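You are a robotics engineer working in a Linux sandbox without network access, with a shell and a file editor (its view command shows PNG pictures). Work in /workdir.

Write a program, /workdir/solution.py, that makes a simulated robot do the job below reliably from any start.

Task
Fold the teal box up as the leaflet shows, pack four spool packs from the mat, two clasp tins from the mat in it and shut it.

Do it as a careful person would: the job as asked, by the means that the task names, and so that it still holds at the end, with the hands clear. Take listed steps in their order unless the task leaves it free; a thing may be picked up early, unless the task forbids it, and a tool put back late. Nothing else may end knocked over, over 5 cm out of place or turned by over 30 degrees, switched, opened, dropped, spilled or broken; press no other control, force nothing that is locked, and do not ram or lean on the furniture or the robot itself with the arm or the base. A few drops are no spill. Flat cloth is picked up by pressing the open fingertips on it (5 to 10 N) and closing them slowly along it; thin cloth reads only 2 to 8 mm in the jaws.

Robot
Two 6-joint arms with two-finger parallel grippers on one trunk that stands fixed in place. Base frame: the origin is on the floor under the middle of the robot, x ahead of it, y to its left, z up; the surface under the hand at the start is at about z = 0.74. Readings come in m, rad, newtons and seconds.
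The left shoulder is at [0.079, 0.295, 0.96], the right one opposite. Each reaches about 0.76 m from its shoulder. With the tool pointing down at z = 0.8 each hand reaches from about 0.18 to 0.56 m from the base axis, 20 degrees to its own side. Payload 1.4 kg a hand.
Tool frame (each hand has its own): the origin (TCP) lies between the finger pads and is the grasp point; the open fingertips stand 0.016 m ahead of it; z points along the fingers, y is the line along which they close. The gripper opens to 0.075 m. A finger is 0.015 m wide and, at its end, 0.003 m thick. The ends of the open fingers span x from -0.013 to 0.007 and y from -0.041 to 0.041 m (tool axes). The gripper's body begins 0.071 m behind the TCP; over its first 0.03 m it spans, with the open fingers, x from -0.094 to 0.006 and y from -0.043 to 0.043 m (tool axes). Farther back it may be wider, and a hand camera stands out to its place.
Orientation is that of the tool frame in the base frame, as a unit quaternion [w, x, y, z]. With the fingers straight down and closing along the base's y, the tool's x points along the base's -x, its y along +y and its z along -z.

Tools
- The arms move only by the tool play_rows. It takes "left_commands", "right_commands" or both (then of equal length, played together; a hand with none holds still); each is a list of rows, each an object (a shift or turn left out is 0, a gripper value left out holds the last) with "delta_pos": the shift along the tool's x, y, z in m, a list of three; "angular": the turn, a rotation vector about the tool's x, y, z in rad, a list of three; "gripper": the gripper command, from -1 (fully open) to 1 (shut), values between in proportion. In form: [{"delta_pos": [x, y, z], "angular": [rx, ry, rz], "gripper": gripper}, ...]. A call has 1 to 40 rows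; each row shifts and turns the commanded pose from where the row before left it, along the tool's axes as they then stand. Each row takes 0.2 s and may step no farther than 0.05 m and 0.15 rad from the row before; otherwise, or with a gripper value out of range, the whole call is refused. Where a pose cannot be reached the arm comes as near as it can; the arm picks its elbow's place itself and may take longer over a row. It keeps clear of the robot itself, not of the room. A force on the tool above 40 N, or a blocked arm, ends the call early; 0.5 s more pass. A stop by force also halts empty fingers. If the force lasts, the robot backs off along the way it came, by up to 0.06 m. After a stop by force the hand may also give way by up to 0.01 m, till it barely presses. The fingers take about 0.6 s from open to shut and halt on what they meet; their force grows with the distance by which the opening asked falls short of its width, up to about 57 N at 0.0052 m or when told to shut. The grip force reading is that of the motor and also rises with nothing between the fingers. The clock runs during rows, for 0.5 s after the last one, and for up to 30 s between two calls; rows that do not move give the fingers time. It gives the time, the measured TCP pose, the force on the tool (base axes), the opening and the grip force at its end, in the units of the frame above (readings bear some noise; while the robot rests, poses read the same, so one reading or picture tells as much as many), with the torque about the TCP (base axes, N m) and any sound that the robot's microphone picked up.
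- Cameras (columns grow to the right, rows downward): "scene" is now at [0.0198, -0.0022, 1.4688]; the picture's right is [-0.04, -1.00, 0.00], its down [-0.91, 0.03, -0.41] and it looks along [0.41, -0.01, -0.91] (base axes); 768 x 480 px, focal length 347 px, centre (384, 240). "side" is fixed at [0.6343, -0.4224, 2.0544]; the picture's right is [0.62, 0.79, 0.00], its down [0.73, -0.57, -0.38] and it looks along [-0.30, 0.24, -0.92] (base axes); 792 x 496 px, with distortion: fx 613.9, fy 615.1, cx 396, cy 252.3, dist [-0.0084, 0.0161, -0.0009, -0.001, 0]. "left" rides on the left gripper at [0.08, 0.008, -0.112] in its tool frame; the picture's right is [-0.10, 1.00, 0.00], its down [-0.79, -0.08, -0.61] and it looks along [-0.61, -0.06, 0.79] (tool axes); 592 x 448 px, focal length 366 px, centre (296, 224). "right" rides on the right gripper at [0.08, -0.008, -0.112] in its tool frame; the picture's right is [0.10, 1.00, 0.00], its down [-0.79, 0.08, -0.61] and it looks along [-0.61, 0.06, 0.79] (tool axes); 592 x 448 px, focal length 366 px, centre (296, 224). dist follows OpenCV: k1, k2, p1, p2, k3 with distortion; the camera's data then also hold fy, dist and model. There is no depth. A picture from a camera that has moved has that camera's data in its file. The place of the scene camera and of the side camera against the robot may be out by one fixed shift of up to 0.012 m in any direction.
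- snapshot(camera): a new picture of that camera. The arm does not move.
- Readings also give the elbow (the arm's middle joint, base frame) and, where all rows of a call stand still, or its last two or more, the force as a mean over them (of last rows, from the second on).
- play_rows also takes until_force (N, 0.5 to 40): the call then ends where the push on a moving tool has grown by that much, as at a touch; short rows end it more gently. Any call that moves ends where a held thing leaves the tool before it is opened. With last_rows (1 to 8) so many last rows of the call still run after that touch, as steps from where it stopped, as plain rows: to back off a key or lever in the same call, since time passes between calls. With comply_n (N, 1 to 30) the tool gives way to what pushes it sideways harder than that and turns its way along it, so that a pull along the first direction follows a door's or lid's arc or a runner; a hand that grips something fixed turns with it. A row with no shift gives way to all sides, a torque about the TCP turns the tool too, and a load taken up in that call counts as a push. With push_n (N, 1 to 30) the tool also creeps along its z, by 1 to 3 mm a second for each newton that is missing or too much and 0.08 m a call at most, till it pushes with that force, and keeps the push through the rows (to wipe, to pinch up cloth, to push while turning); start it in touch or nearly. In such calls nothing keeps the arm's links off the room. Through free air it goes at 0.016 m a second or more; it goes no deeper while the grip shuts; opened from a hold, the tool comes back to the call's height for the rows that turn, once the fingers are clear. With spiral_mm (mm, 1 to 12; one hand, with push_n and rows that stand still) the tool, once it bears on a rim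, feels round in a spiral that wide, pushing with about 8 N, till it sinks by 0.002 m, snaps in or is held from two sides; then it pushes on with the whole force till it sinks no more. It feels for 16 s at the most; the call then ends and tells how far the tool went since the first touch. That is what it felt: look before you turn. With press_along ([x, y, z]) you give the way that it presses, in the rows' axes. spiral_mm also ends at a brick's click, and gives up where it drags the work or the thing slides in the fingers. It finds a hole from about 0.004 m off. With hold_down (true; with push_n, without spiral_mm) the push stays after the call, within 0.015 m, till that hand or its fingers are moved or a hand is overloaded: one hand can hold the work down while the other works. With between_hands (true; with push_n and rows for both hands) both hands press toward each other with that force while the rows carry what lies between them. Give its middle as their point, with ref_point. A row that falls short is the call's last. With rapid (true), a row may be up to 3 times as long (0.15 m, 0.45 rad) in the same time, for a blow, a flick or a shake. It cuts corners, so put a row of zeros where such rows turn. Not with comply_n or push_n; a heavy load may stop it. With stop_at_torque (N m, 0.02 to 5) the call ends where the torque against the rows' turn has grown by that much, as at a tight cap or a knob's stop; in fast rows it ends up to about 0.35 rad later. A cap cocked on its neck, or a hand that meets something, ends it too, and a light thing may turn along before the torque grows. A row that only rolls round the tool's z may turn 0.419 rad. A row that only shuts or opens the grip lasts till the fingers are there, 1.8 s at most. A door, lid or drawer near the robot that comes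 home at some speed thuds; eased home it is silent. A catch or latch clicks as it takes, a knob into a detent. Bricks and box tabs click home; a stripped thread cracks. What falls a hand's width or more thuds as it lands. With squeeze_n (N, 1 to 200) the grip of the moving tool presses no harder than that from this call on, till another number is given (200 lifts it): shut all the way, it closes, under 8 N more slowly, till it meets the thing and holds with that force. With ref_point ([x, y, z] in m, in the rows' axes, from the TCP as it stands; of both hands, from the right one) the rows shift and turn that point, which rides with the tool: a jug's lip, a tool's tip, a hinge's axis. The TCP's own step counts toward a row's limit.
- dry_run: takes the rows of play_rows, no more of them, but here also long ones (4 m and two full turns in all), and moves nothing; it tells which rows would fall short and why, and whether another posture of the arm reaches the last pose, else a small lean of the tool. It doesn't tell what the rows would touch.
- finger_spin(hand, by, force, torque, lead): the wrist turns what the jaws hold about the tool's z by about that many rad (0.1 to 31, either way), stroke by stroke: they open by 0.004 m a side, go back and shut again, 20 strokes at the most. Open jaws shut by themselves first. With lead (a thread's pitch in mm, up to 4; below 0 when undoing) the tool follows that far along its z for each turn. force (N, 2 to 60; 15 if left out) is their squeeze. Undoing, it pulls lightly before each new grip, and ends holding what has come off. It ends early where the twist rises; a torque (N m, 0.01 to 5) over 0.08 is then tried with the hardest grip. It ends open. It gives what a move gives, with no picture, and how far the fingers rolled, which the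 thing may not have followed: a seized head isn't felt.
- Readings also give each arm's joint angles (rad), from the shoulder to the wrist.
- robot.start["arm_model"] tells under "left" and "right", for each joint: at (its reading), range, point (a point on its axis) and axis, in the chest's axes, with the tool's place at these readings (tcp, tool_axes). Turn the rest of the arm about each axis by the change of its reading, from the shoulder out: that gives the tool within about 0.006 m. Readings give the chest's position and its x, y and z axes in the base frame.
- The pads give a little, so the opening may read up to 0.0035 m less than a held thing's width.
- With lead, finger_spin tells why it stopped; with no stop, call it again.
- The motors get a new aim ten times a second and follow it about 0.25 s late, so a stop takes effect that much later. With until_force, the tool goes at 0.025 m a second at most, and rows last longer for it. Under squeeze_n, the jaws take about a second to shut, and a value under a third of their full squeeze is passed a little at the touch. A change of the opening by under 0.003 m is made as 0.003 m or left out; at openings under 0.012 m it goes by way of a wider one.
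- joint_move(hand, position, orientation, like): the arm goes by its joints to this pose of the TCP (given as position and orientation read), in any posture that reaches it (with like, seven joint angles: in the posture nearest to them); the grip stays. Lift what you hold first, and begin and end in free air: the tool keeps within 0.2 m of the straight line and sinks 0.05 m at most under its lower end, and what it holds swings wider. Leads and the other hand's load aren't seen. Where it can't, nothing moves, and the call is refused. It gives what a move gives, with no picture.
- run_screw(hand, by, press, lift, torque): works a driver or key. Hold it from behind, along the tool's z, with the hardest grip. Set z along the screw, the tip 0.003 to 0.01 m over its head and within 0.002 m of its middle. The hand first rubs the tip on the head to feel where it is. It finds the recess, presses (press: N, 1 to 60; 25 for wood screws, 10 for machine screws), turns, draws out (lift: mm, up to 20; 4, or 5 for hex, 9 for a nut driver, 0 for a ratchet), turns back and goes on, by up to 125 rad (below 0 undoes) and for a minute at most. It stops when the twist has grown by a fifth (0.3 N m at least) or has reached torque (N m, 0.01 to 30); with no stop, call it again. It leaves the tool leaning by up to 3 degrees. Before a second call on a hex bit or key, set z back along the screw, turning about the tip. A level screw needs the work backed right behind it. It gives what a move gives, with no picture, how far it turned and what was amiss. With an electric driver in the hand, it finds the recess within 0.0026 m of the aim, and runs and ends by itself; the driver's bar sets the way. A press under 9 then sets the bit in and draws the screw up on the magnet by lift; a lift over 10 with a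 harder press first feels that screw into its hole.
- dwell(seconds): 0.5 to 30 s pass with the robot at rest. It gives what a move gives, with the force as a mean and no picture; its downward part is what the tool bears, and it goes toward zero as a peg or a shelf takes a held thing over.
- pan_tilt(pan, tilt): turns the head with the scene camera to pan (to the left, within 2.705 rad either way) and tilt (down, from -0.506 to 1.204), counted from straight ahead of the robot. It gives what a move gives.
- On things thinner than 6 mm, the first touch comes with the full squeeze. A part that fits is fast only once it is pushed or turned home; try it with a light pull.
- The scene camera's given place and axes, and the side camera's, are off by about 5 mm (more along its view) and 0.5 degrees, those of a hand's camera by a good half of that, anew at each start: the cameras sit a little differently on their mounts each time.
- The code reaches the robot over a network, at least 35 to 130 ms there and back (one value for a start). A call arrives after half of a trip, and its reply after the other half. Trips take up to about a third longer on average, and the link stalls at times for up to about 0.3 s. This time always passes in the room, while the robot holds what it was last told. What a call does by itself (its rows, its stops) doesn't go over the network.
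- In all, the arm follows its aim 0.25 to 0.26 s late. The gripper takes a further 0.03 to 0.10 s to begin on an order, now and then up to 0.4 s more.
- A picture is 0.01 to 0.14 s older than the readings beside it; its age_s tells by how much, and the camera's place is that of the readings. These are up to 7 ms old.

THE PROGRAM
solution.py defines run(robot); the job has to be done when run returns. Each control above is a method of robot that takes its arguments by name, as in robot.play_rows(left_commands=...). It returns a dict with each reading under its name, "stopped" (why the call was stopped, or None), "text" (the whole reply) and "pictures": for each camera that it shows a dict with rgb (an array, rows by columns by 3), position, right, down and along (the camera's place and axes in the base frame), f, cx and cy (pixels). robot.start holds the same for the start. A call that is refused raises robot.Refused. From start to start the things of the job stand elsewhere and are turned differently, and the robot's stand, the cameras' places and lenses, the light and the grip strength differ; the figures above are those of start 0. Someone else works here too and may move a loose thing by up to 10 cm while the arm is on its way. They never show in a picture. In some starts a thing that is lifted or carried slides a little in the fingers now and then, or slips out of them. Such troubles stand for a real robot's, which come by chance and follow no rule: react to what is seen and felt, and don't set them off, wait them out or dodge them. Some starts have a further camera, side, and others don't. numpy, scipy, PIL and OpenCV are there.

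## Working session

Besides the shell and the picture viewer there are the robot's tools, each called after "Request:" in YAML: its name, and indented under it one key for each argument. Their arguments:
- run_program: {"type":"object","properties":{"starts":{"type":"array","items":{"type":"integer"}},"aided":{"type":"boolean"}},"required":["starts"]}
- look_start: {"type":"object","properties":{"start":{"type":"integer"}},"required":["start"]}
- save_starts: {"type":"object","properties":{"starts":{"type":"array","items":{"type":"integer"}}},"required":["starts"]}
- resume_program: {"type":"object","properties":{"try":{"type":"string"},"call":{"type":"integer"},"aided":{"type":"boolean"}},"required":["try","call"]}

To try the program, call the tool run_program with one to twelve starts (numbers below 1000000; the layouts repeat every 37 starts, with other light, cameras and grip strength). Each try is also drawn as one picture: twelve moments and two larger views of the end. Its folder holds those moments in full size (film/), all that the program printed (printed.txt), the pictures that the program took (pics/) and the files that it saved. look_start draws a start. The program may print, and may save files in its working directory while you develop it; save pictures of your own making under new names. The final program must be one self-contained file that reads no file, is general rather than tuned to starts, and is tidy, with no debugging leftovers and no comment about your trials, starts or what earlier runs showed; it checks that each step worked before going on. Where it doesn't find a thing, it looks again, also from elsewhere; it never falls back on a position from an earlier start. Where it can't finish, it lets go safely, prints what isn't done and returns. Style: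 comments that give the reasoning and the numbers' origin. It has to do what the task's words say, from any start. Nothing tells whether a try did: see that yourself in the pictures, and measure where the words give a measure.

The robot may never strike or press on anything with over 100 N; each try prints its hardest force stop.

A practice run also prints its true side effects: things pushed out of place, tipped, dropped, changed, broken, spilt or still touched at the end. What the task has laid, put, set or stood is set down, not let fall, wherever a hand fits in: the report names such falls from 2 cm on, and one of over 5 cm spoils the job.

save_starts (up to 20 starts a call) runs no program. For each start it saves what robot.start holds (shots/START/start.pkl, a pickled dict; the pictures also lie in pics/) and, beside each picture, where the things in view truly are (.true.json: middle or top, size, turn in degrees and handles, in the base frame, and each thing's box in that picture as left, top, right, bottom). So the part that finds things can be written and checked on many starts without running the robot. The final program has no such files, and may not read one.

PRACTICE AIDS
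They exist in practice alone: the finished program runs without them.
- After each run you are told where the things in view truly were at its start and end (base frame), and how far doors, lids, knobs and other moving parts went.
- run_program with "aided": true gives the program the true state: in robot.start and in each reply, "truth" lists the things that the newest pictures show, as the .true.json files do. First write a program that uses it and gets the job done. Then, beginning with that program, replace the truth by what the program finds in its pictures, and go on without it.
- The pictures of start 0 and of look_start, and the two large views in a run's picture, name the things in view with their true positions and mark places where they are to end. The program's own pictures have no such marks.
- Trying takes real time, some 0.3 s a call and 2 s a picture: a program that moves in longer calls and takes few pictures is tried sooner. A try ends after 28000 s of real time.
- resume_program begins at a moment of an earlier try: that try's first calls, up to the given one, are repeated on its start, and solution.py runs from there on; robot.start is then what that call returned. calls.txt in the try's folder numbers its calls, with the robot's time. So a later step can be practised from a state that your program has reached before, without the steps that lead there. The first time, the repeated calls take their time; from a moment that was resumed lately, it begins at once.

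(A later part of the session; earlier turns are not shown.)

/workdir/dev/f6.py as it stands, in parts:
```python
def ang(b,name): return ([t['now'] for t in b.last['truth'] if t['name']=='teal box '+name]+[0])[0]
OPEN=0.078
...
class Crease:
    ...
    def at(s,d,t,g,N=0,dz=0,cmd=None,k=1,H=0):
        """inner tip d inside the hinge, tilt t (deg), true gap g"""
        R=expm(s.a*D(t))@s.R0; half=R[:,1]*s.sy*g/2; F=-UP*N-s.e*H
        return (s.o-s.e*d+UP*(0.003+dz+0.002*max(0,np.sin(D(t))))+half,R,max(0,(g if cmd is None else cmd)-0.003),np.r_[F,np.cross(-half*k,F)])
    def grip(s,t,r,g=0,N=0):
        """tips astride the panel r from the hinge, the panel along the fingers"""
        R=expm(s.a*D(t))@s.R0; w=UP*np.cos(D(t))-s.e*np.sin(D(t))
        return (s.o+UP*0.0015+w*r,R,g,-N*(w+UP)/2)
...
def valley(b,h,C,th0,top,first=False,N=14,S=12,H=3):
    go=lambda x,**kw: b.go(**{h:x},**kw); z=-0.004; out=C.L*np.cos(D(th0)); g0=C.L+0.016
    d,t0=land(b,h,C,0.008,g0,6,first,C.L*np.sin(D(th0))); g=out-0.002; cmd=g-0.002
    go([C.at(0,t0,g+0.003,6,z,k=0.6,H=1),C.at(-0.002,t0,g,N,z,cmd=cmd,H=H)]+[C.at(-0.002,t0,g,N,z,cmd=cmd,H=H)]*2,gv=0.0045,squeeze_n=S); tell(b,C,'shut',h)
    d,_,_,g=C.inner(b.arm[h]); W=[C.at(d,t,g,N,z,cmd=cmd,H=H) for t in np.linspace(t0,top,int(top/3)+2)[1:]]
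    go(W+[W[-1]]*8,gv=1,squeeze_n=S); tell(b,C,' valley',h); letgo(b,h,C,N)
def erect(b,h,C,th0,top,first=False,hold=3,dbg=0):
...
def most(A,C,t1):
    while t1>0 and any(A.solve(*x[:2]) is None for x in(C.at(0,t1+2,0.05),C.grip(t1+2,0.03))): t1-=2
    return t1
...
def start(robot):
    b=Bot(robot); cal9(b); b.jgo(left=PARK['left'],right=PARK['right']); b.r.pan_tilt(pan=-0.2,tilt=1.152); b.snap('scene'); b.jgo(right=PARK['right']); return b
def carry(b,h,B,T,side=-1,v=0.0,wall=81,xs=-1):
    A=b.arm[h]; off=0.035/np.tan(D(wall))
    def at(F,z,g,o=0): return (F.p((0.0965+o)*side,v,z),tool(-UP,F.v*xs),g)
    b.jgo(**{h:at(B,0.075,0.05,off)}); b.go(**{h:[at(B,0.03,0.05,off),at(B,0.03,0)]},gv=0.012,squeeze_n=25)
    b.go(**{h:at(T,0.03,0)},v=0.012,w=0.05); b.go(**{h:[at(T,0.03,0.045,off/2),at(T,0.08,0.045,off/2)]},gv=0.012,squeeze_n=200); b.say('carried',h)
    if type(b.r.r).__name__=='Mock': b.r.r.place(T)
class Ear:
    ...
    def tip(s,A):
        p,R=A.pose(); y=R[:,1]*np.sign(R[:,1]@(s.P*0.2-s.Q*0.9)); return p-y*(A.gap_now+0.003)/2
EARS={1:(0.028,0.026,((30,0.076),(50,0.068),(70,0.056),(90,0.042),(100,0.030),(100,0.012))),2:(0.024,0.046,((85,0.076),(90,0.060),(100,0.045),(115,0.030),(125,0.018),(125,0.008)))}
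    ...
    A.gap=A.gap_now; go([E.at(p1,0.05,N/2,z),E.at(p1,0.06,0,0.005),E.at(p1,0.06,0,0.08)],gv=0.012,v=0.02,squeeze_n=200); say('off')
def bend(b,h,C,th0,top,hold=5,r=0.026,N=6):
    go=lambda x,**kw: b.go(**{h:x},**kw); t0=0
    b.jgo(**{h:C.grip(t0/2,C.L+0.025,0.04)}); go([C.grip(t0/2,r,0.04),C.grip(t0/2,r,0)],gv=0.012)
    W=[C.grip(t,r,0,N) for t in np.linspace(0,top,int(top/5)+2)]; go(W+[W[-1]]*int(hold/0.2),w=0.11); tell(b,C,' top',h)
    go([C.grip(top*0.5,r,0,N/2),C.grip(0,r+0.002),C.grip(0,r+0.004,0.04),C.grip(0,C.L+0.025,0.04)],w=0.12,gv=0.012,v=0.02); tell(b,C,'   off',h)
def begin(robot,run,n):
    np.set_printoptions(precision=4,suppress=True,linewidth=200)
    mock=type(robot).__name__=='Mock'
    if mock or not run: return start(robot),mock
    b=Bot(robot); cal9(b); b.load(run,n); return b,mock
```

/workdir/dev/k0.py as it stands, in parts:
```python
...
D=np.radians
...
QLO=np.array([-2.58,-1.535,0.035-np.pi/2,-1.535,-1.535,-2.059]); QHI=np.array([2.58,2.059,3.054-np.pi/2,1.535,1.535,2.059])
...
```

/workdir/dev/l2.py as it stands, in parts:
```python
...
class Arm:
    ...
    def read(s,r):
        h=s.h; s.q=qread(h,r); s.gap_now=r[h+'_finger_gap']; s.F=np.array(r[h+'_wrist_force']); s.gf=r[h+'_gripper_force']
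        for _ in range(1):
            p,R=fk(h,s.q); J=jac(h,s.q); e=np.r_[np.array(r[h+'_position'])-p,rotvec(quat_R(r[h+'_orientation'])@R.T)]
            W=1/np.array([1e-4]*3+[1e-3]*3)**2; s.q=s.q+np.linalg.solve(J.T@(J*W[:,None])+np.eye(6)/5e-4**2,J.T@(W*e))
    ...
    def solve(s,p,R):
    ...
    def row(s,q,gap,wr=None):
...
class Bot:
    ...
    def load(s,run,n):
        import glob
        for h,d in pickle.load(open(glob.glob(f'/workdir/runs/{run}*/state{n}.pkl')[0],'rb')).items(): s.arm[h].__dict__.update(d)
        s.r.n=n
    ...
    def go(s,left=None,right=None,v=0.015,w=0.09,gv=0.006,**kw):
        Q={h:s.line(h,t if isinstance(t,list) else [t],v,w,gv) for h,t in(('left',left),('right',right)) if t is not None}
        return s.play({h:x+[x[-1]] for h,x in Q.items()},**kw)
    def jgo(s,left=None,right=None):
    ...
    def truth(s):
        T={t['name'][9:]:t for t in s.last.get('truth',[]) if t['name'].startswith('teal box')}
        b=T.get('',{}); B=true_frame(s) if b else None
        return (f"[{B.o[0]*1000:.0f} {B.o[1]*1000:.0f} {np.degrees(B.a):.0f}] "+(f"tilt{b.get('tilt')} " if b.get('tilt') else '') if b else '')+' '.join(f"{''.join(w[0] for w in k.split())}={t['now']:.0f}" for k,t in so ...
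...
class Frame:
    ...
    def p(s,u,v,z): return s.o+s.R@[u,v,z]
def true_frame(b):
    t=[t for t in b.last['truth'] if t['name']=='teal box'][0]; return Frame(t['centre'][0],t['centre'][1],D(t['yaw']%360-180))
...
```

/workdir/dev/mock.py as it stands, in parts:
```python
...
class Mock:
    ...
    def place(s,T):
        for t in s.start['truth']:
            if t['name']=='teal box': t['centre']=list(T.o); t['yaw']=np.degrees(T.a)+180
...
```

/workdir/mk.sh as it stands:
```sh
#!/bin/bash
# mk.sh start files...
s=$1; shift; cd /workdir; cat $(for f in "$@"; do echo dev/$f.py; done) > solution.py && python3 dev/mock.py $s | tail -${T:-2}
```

```bash
cd /workdir
python3 - <<'E'
s=open('dev/f6.py').read()
a=s.index('EARS={'); z=s.index('def bend')
s=s[:a]+'''def earpath(P,Q,a0,w=0.021):
    a1=90+np.degrees(np.arctan2(Q,P))-3; out=[]; pin=np.array([-P,Q]); far=lambda a,r:np.array([-r*np.sin(D(a))+0.0015*np.cos(D(a)),-r*np.cos(D(a))-0.0015*np.sin(D(a))])-pin
    r0=max(r for r in np.arange(0.02,0.0405,0.001) if np.hypot(*far(a0,r))<0.074)
    for a in np.linspace(a0,a1,int((a1-a0)/13)+2):
        c=far(a,r0-0.005*min(1,(a-a0)/60)); g=np.sqrt(max(1e-6,c@c-w*w)); psi=np.degrees(np.arctan2(-c[1],c[0])-np.arctan2(w,g))
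        if a>psi or (out and psi<out[-1][0]): psi=min(max(a,out[-1][0]),a1-18); g=(P*np.cos(D(a))+Q*np.sin(D(a))+0.0015-w*abs(np.sin(D(a-psi)))*(a<psi))/np.cos(D(a-psi))
        out.append((psi,g+0.005))
    return [(out[0][0]-16,OPEN)]+out
def ear(b,h,B,su,sv,P,Q,a0=-12,N=17,H=3):
    A=b.arm[h]; go=lambda x,**kw: b.go(**{h:x},**kw); z=-0.004; path=earpath(P,Q,a0); p0,p1=path[0][0],path[-1][0]
    def margin(E):
        Q=[A.solve(*E.at(p,g,0,dz)[:2]) for p,g in path for dz in(0,0.075)]
        return -9 if any(q is None for q in Q) else min(min(q[2]+0.92,(q-QLO).min(),(QHI-q).min()) for q in Q)
    E=max((Ear(B,su,sv,f,P,Q) for f in(1,-1)),key=margin); print('ear',su,sv,E.flip,'%.2f'%margin(E))
    say=lambda t: print(b.n,t,'P%.0f Q%.0f z%.0f'%(-(E.tip(A)-E.o)@E.P*1000,(E.tip(A)-E.o)@E.Q*1000,(E.tip(A)-E.o)[2]*1000),'g%.0f/%.0f'%(A.gap_now*1000,A.gf),A.F.round(),b.truth())
    b.jgo(**{h:E.at(p0,OPEN,0,0.075)}); go(E.at(p0,OPEN,0,0.008),v=0.012); e=E.tip(A)-E.pin; e[2]=0; E.pin=E.pin-e
    go([E.at(p0,OPEN,0,z),E.at(p0,OPEN,N,z)],v=0.008); E.pin=E.pin+e*0.5
    go([E.at(p,g,N,z,H=H) for p,g in path[1:6]],w=0.11,gv=0.008); say('half')
    go([E.at(p,g,N,z,H=H) for p,g in path[6:]]+[E.at(*path[-1],N,z,cmd=0.003,H=H)]*20,w=0.11,gv=0.008,squeeze_n=12); say('held')
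    A.gap=A.gap_now; go([E.at(p1,0.05,N/2,z),E.at(p1,0.07,0,0.005),E.at(p1,0.07,0,0.08)],gv=0.012,v=0.02,squeeze_n=200); say('off')
'''+s[z:]
s=s.replace("y=R[:,1]*np.sign(R[:,1]@(s.P*0.2-s.Q*0.9))","y=R[:,1]*np.sign(R[:,1]@(s.P*0.3-s.Q*0.9))")
open('dev/f6.py','w').write(s)
E
cat > dev/e33.py <<'E'
def run(robot):
    b,mock=begin(robot,'067',186); h='right'; A=b.R
    if mock: b.r.r.place(Frame(0.431,-0.198,D(-9))); print(np.round(np.array(earpath(.034,.02,-12))*[1,1000]).T,np.round(np.array(earpath(.024,.038,-12))*[1,1000]).T)
    def wall(s,lean): B=true_frame(b); return Crease(B.p(0.0965*s,0.02,0),B.u*s,-B.v,0.053,lean)
    carry(b,h,true_frame(b),Frame(0.38,-0.19,D(-14)),wall=81)
    print(most(A,wall(-1,25),60)); bend(b,h,wall(-1,25),80,60)
    carry(b,h,true_frame(b),Frame(0.405,-0.21,D(-3)),wall=87)
    for su,sv,P,Q in((1,-1,.034,.02),(-1,-1,.034,.02),(-1,1,.024,.038),(1,1,.024,.038)): ear(b,h,true_frame(b),su,sv,P,Q)
E
T=60 ./mk.sh 9 k0 l2 f6 f7 e33 | cut -c1-150 | grep -v -e half -e held
```

```text
[[21. 37. 42. 46. 49. 51. 53. 66. 79. 92. 99. 99.]
 [78. 75. 70. 64. 58. 50. 43. 39. 33. 26. 17.  9.]] [[ 32.  48.  52.  55.  58.  59.  60.  62.  72.  84.  97. 109. 121. 127. 127.]
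 [ 78.  75.  73.  69.  65.  61.  56.  52.  50.  47.  42.  35.  27.  18.   9.]]
8 carried e [0 0 0] g45.0/0 F [0 0 0] [431 -198 -9] 
48Traceback (most recent call last):
  File "/workdir/dev/mock.py", line 29, in <module>
    m=Mock(int(sys.argv[1])); G={}; exec(compile(open('/workdir/solution.py').read().replace('+s.bias+push','+s.bias').replace('FRIC=np.array(','FRIC=0*np.array('),'solution.py','exec'),G); G['run'](m); print('calls',m.n)
                                                                                                                                                                                              ~~~~~~~~^^^
  File "solution.py", line 343, in run
    print(most(A,wall(-1,25),60)); bend(b,h,wall(-1,25),80,60)
                                   ~~~~^^^^^^^^^^^^^^^^^^^^^^^
  File "solution.py", line 279, in bend
    W=[C.grip(t,r,0,N) for t in np.linspace(0,top,int(top/5)+2)]; go(W+[W[-1]]*int(hold/0.2),w=0.11); tell(b,C,' top',h)
                                                                  ~~^^^^^^^^^^^^^^^^^^^^^^^^^^^^^^^^
  File "solution.py", line 277, in <lambda>
    go=lambda x,**kw: b.go(**{h:x},**kw); t0=0
                      ~~~~^^^^^^^^^^^^^^
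  File "solution.py", line 132, in go
    Q={h:s.line(h,t if isinstance(t,list) else [t],v,w,gv) for h,t in(('left',left),('right',right)) if t is not None}
         ~~~~~~^^^^^^^^^^^^^^^^^^^^^^^^^^^^^^^^^^^^^^^^^^^
  File "solution.py", line 127, in line
    if q is None or (q<QLO).any() or (q>QHI).any(): raise RuntimeError(f'unreachable {h} {p} {q}')
                                                    ^^^^^^^^^^^^^^^^^^^^^^^^^^^^^^^^^^^^^^^^^^^^^^
RuntimeError: unreachable right [ 0.312  -0.1524  0.7563] None
```

```bash
cd /workdir; cat > /tmp/t.py <<'E'
exec(open('/workdir/dev/k0.py').read()); exec(open('/workdir/dev/l2.py').read()); exec(open('/workdir/dev/f6.py').read())
st=pickle.load(open('/workdir/shots/9/start.pkl','rb')); A=Arm('right',st); A.dq=D([0.28,-1.52,0.1,-5.94,0.32,-2.74]); A.shift=np.array([-24.05,0,-0.4])/1000
for x,y,yaw in((.38,-.19,-14),(.37,-.17,-22),(.36,-.15,-20),(.36,-.19,-28)):
    B=Frame(x,y,D(yaw)); row=[]
    for lean in(15,25,35):
        for v in(-0.05,0.05):
            C=Crease(B.p(-0.0965,v,0),-B.u,-B.v,0.053,lean); t=0
            while t<70 and A.solve(*C.grip(t,0.026)[:2]) is not None: t+=2
            row.append((lean,v,t-2))
    print(x,y,yaw,row)
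E
python3 /tmp/t.py
```

```text
0.38 -0.19 -14 [(15, -0.05, 48), (15, 0.05, 46), (25, -0.05, 50), (25, 0.05, 52), (35, -0.05, 54), (35, 0.05, 56)]
0.37 -0.17 -22 [(15, -0.05, 54), (15, 0.05, 52), (25, -0.05, 60), (25, 0.05, 58), (35, -0.05, 64), (35, 0.05, 66)]
0.36 -0.15 -20 [(15, -0.05, 56), (15, 0.05, 52), (25, -0.05, 60), (25, 0.05, 60), (35, -0.05, 64), (35, 0.05, 68)]
0.36 -0.19 -28 [(15, -0.05, 60), (15, 0.05, 56), (25, -0.05, 64), (25, 0.05, 62), (35, -0.05, 68), (35, 0.05, 68)]
```

```bash
cd /workdir; sed -i '/0.38,-0.19,D(-14)/d; /most(A,wall/d; s/wall=87/wall=81/' dev/e33.py; cat >> dev/e33.py <<'E'
    def inner(): B=true_frame(b); return Crease(B.p(0,0.144,0),B.v,-B.u,0.0533,12)
    tot=lambda: ang(b,'inner wall')+ang(b,'wall top')
    for k in range(3):
        valley(b,h,inner(),tot(),40,first=k==0)
        if tot()>18 or mock: break
    erect(b,h,inner(),tot() or 20,30)
E
T=60 ./mk.sh 9 k0 l2 f6 f7 e33 | cut -c1-150 | grep -v -e half -e held | tail -n +4
```

```text
8 carried e [0 0 0] g45.0/0 F [0 0 0] [431 -198 -9] 
ear 1 -1 1 0.74
14 off P34 Q19 z80 g67/0 [-0. -0.  0.] [405 -210 -3] 
ear -1 -1 1 0.57
20 off P34 Q19 z80 g67/0 [-0. -0.  0.] [405 -210 -3] 
ear -1 1 -1 0.72
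26 off P24 Q38 z80 g67/0 [-0. -0.  0.] [405 -210 -3] 
ear 1 1 -1 0.51
32 off P25 Q36 z80 g67/0 [-0. -0.  0.] [405 -210 -3] 
36 shut d-4 z-1 t-3 g49/0 H-0 N0 [405 -210 -3] 
37  valley d-3 z0 t40 g49/0 H-0 N0 [405 -210 -3] 
38    off d7 z13 t-0 g78/0 H-0 N0 [405 -210 -3] 
41  erect d2 z32 t-2 g3/0 H-0 N0 [405 -210 -3] 
42  top d19 z30 t30 g3/0 H-0 N0 [405 -210 -3] 
43    off d21 z80 t-0 g43/0 H-0 N0 [405 -210 -3] 
calls 41
```

Request:
resume_program:
  try: "067_start9"
  call: 186
  aided: true

```text
start 9: the program crashed; ended at 492 s after 10 calls; force stops 0; side effects: none; picture: runs/068_start9/film.png
truly, at the start (base frame, m): teal box middle [0.397, -0.143, 0.741], turned -173.0 degrees; spool pack middle [0.456, 0.171, 0.759], turned -85.0 degrees; teal box inside top [0.397, -0.145, 0.743], turned -173.0 degrees; spool pack middle [0.368, 0.173, 0.759], turned -96.0 degrees; spool pack middle [0.371, 0.267, 0.759], turned -87.0 degrees; spool pack middle [0.459, 0.265, 0.759], turned -93.0 degrees; clasp tin middle [0.544, 0.169, 0.756], turned -91.0 degrees; clasp tin middle [0.547, 0.263, 0.756], turned -91.0 degrees; teal box right front ear middle [0.262, -0.046, 0.741], turned to -0.0 degrees (shut 90.0, open 0.0); teal box wall top middle [0.38, -0.001, 0.741], turned to -0.0 degrees (shut 90.0, open 0.0); teal box front wall middle [0.384, -0.03, 0.741], turned to -0.0 degrees (shut 90.0, open 0.0); teal box inner wall middle [0.377, 0.028, 0.741], turned to -0.0 degrees (shut 90.0, open 0.0); teal box right side middle [0.275, -0.157, 0.741], turned to 0.0 degrees (shut 90.0, open 0.0); mat middle [0.457, 0.218, 0.742], turned -91.0 degrees; teal box right back ear middle [0.288, -0.269, 0.741], turned to 0.0 degrees (shut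 90.0, open 0.0); teal box left front ear middle [0.506, -0.017, 0.741], turned to -0.0 degrees (shut 90.0, open 0.0)
truly, at the end (base frame, m): teal box middle [0.456, -0.16, 0.741], turned 136.0 degrees; spool pack middle [0.456, 0.171, 0.759], turned -85.0 degrees; teal box inside top [0.455, -0.161, 0.743], turned 136.0 degrees; spool pack middle [0.368, 0.173, 0.759], turned -96.0 degrees; spool pack middle [0.371, 0.267, 0.759], turned -87.0 degrees; spool pack middle [0.459, 0.265, 0.759], turned -93.0 degrees; clasp tin middle [0.544, 0.169, 0.756], turned -91.0 degrees; clasp tin middle [0.547, 0.263, 0.756], turned -91.0 degrees; teal box left back ear middle [0.446, -0.308, 0.768], turned to 3.5 degrees (shut 90.0, open 0.0); teal box left side middle [0.526, -0.228, 0.768], turned to 87.7 degrees (shut 90.0, open 0.0); teal box back wall middle [0.377, -0.241, 0.742], turned to 0.0 degrees (shut 90.0, open 0.0); teal box left lid wing middle [0.366, -0.386, 0.762], turned to 87.5 degrees (shut 90.0, open 0.0); teal box lid middle [0.302, -0.319, 0.742], turned to -0.0 degrees (shut 90.0, open 0.0); teal box right back ear middle [0.305, -0.17, 0.768], turned to -0.8 degrees (shut 90.0, open 0.0); teal box left front ear middle [0.609, -0.153, 0.768], turned to -12.1 degrees (shut 90.0, open 0.0); teal box right lid wing middle [0.234, -0.257, 0.762], turned to 92.2 degrees (shut 90.0, open 0.0)
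truly, parts that move: teal box right front ear turns from 90 (shut) to 0 (open) degrees: -0 at the start, -0.9 to -0 on the way, -0.8 at the end; teal box wall top turns from 90 (shut) to 0 (open) degrees: -0 at the start, -0.1 to -0 on the way, -0 at the end; teal box front wall turns from 90 (shut) to 0 (open) degrees: -0 at the start, -0 to 0.2 on the way, 0.1 at the end; teal box inner wall turns from 90 (shut) to 0 (open) degrees: -0 at the start, -0.1 to -0 on the way, -0 at the end; teal box right side turns from 90 (shut) to 0 (open) degrees: 0 at the start, 0 to 89.9 on the way, 80.6 at the end; teal box right back ear turns from 90 (shut) to 0 (open) degrees: 0 at the start, -0.9 to 0 on the way, -0.8 at the end; teal box left front ear turns from 90 (shut) to 0 (open) degrees: -0 at the start, -28.1 to -0 on the way, -12.1 at the end; teal box left lid wing turns from 90 (shut) to 0 (open) degrees: 81.9 at the start, 81.7 to 147.9 on the way, 87.5 at the end
190 carried e [-1 -2  2] g45.1/0 F [ 0 -1 -5] [402 -210 -4] ls=87 rs=81
ear 1 -1 1 0.76
194 half P31 Q23 z3 g48/1 [ 6. -3. 16.] [403 -210 -4] tilt1 bw=-2 lbe=13 lfe=-12 llw=88 ls=107 l=2 rs=81
195 held P24 Q54 z4 g43/11 [-7. -7. 21.] [461 -150 -42] tilt1 bw=-2 lbe=18 lfe=-12 llw=88 ls=102 l=2 rs=81
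196 off P32 Q27 z81 g67/0 [-0.  1. -4.] [456 -160 -44] lbe=4 lfe=-12 llw=88 ls=88 rlw=92
ear -1 -1 1 -9.00
Traceback (most recent call last):
  File "solution.py", line 343, in run
    for su,sv,P,Q in((1,-1,.034,.02),(-1,-1,.034,.02),(-1,1,.024,.038),(1,1,.024,.038)): ear(b,h,true_frame(b),su,sv,P,Q)
                                                                                         ~~~^^^^^^^^^^^^^^^^^^^^^^^^^^^^^
  File "solution.py", line 271, in ear
    b.jgo(**{h:E.at(p0,OPEN,0,0.075)}); go(E.at(p0,OPEN,0,0.008),v=0.012); e=E.tip(A)-E.pin; e[2]=0; E.pin=E.pin-e
    ~~~~~^^^^^^^^^^^^^^^^^^^^^^^^^^^^^
  File "solution.py", line 139, in jgo
    if q is None or (q<QLO).any() or (q>QHI).any(): raise RuntimeError(f'unreachable {h} {t} {q}')
                                                    ^^^^^^^^^^^^^^^^^^^^^^^^^^^^^^^^^^^^^^^^^^^^^^
RuntimeError: unreachable right (array([ 0.3317, -0.1466,  0.8228]), array([[ 0.3249,  0.9115, -0.252 ],
       [ 0.8696, -0.3927, -0.2993],
       [-0.3718, -0.1219, -0.9203]]), 0.075, array([ 0., -0.,  0., -0., -0.,  0.])) None
```

```bash
cd /workdir; cat mk.sh; wc -l dev/*.py | tail -60; cat dev/k0.py
```

```text
#!/bin/bash
# mk.sh start files...
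s=$1; shift; cd /workdir; cat $(for f in "$@"; do echo dev/$f.py; done) > solution.py && python3 dev/mock.py $s | tail -${T:-2}
    19 dev/e15.py
    22 dev/e16.py
    13 dev/e17.py
    21 dev/e18.py
    19 dev/e19.py
    29 dev/e2.py
    10 dev/e20.py
    20 dev/e21.py
    10 dev/e22.py
    19 dev/e23.py
    15 dev/e24.py
    25 dev/e25.py
     8 dev/e26.py
    19 dev/e27.py
     9 dev/e28.py
     9 dev/e29.py
    34 dev/e3.py
    12 dev/e30.py
     7 dev/e31.py
     7 dev/e32.py
    12 dev/e33.py
    16 dev/e4.py
    28 dev/e5.py
    21 dev/e6.py
    25 dev/e7.py
    19 dev/e8.py
    23 dev/e9.py
    26 dev/f1.py
    52 dev/f2.py
    68 dev/f3.py
    89 dev/f4.py
   138 dev/f5.py
   107 dev/f6.py
    52 dev/f7.py
    20 dev/geo.py
    36 dev/k0.py
    26 dev/kin.py
   119 dev/l1.py
   142 dev/l2.py
    44 dev/m0.py
    29 dev/mock.py
    13 dev/mon.py
    18 dev/rect.py
    17 dev/summ.py
     6 dev/t0.py
    17 dev/t1.py
    15 dev/t10.py
    18 dev/t11.py
    24 dev/t12.py
    19 dev/t13.py
    24 dev/t14.py
    14 dev/t2.py
    33 dev/t3.py
    15 dev/t4.py
    42 dev/t5.py
    14 dev/t6.py
     7 dev/t7.py
    11 dev/t8.py
    15 dev/t9.py
  1931 total
import numpy as np, cv2, pickle, time
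from scipy.spatial.transform import Rotation as Rot
D=np.radians
def quat_R(q): return Rot.from_quat([q[1], q[2], q[3], q[0]]).as_matrix()
def Rx(a): c,s=np.cos(a),np.sin(a); return np.array([[1,0,0],[0,c,-s],[0,s,c]])
def Ry(a): c,s=np.cos(a),np.sin(a); return np.array([[c,0,s],[0,1,0],[-s,0,c]])
def Rz(a): c,s=np.cos(a),np.sin(a); return np.array([[c,-s,0],[s,c,0],[0,0,1]])
def rotvec(R): return Rot.from_matrix(R).as_rotvec()
def expm(v): return Rot.from_rotvec(v).as_matrix()
DOWN = np.array([[-1.,0,0],[0,1,0],[0,0,-1]])
BASE={'left':np.array([0.06,0.3,0.96]),'right':np.array([0.06,-0.3,0.96])}
TOOL0=np.array([[0,0,1.],[0,1,0],[-1,0,0]])
QLO=np.array([-2.58,-1.535,0.035-np.pi/2,-1.535,-1.535,-2.059]); QHI=np.array([2.58,2.059,3.054-np.pi/2,1.535,1.535,2.059])
def fk(h,q,full=False):
    R1=Rz(q[0]); p2=BASE[h]+R1@[0.02,0,0]; R2=R1@Ry(q[1]); p3=p2+R2@[0,0,0.264]
    R3=R2@Ry(q[2]); p4=p3+R3@[0.245,0,0.06]; R4=R3@Ry(q[3]); p5=p4+R4@[0.074,0,0]
    R5=R4@Rz(q[4]); R6=R5@Rx(q[5]); p=p5+R6@[0.1663,0,-0.044]
    if full: return p,R6@TOOL0,np.array([BASE[h],p2,p3,p4,p5,p5]),np.array([R1[:,2],R1[:,1],R1[:,1],R1[:,1],R4[:,2],R5[:,0]])
    return p,R6@TOOL0
def jac(h,q):
    p,R,P,A=fk(h,q,True); return np.vstack([np.cross(A,p-P).T,A.T])
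L2=np.hypot(0.245,0.06); A2=np.arctan2(0.06,0.245)
def ik(h,p,R):
    w=p-R@[0.044,0,0.1663]-BASE[h]; q1=np.arctan2(w[1],w[0]); M=Rz(-q1)@R@TOOL0.T
    z=M[:,0]; q5=np.arcsin(np.clip(z[1],-1,1)); pitch=np.arctan2(-z[2],z[0])
    if pitch<-np.pi/2: pitch+=2*np.pi
    N=Rz(-q5)@Ry(-pitch)@M; q6=np.arctan2(N[2,1],N[1,1])
    r=np.hypot(w[0],w[1])-0.02-0.074*np.cos(pitch); zz=w[2]+0.074*np.sin(pitch); d=np.hypot(r,zz)
    c=(0.264**2+d*d-L2*L2)/(2*0.264*d)
    if abs(c)>1: return None
    q2=np.arctan2(r,zz)-np.arccos(c)
    er,ez=r-0.264*np.sin(q2),zz-0.264*np.cos(q2); f=np.arctan2(-ez,er)+A2
    return np.array([q1,q2,f-q2,pitch-f,q5,q6])
def qread(h,r):
    a=r[h+'_joint angles']; s=1 if h=='right' else -1
    return np.array([s*a[0],a[1],a[3]-np.pi/2,a[4],-s*(a[5]-np.pi/2),s*a[6]])
```

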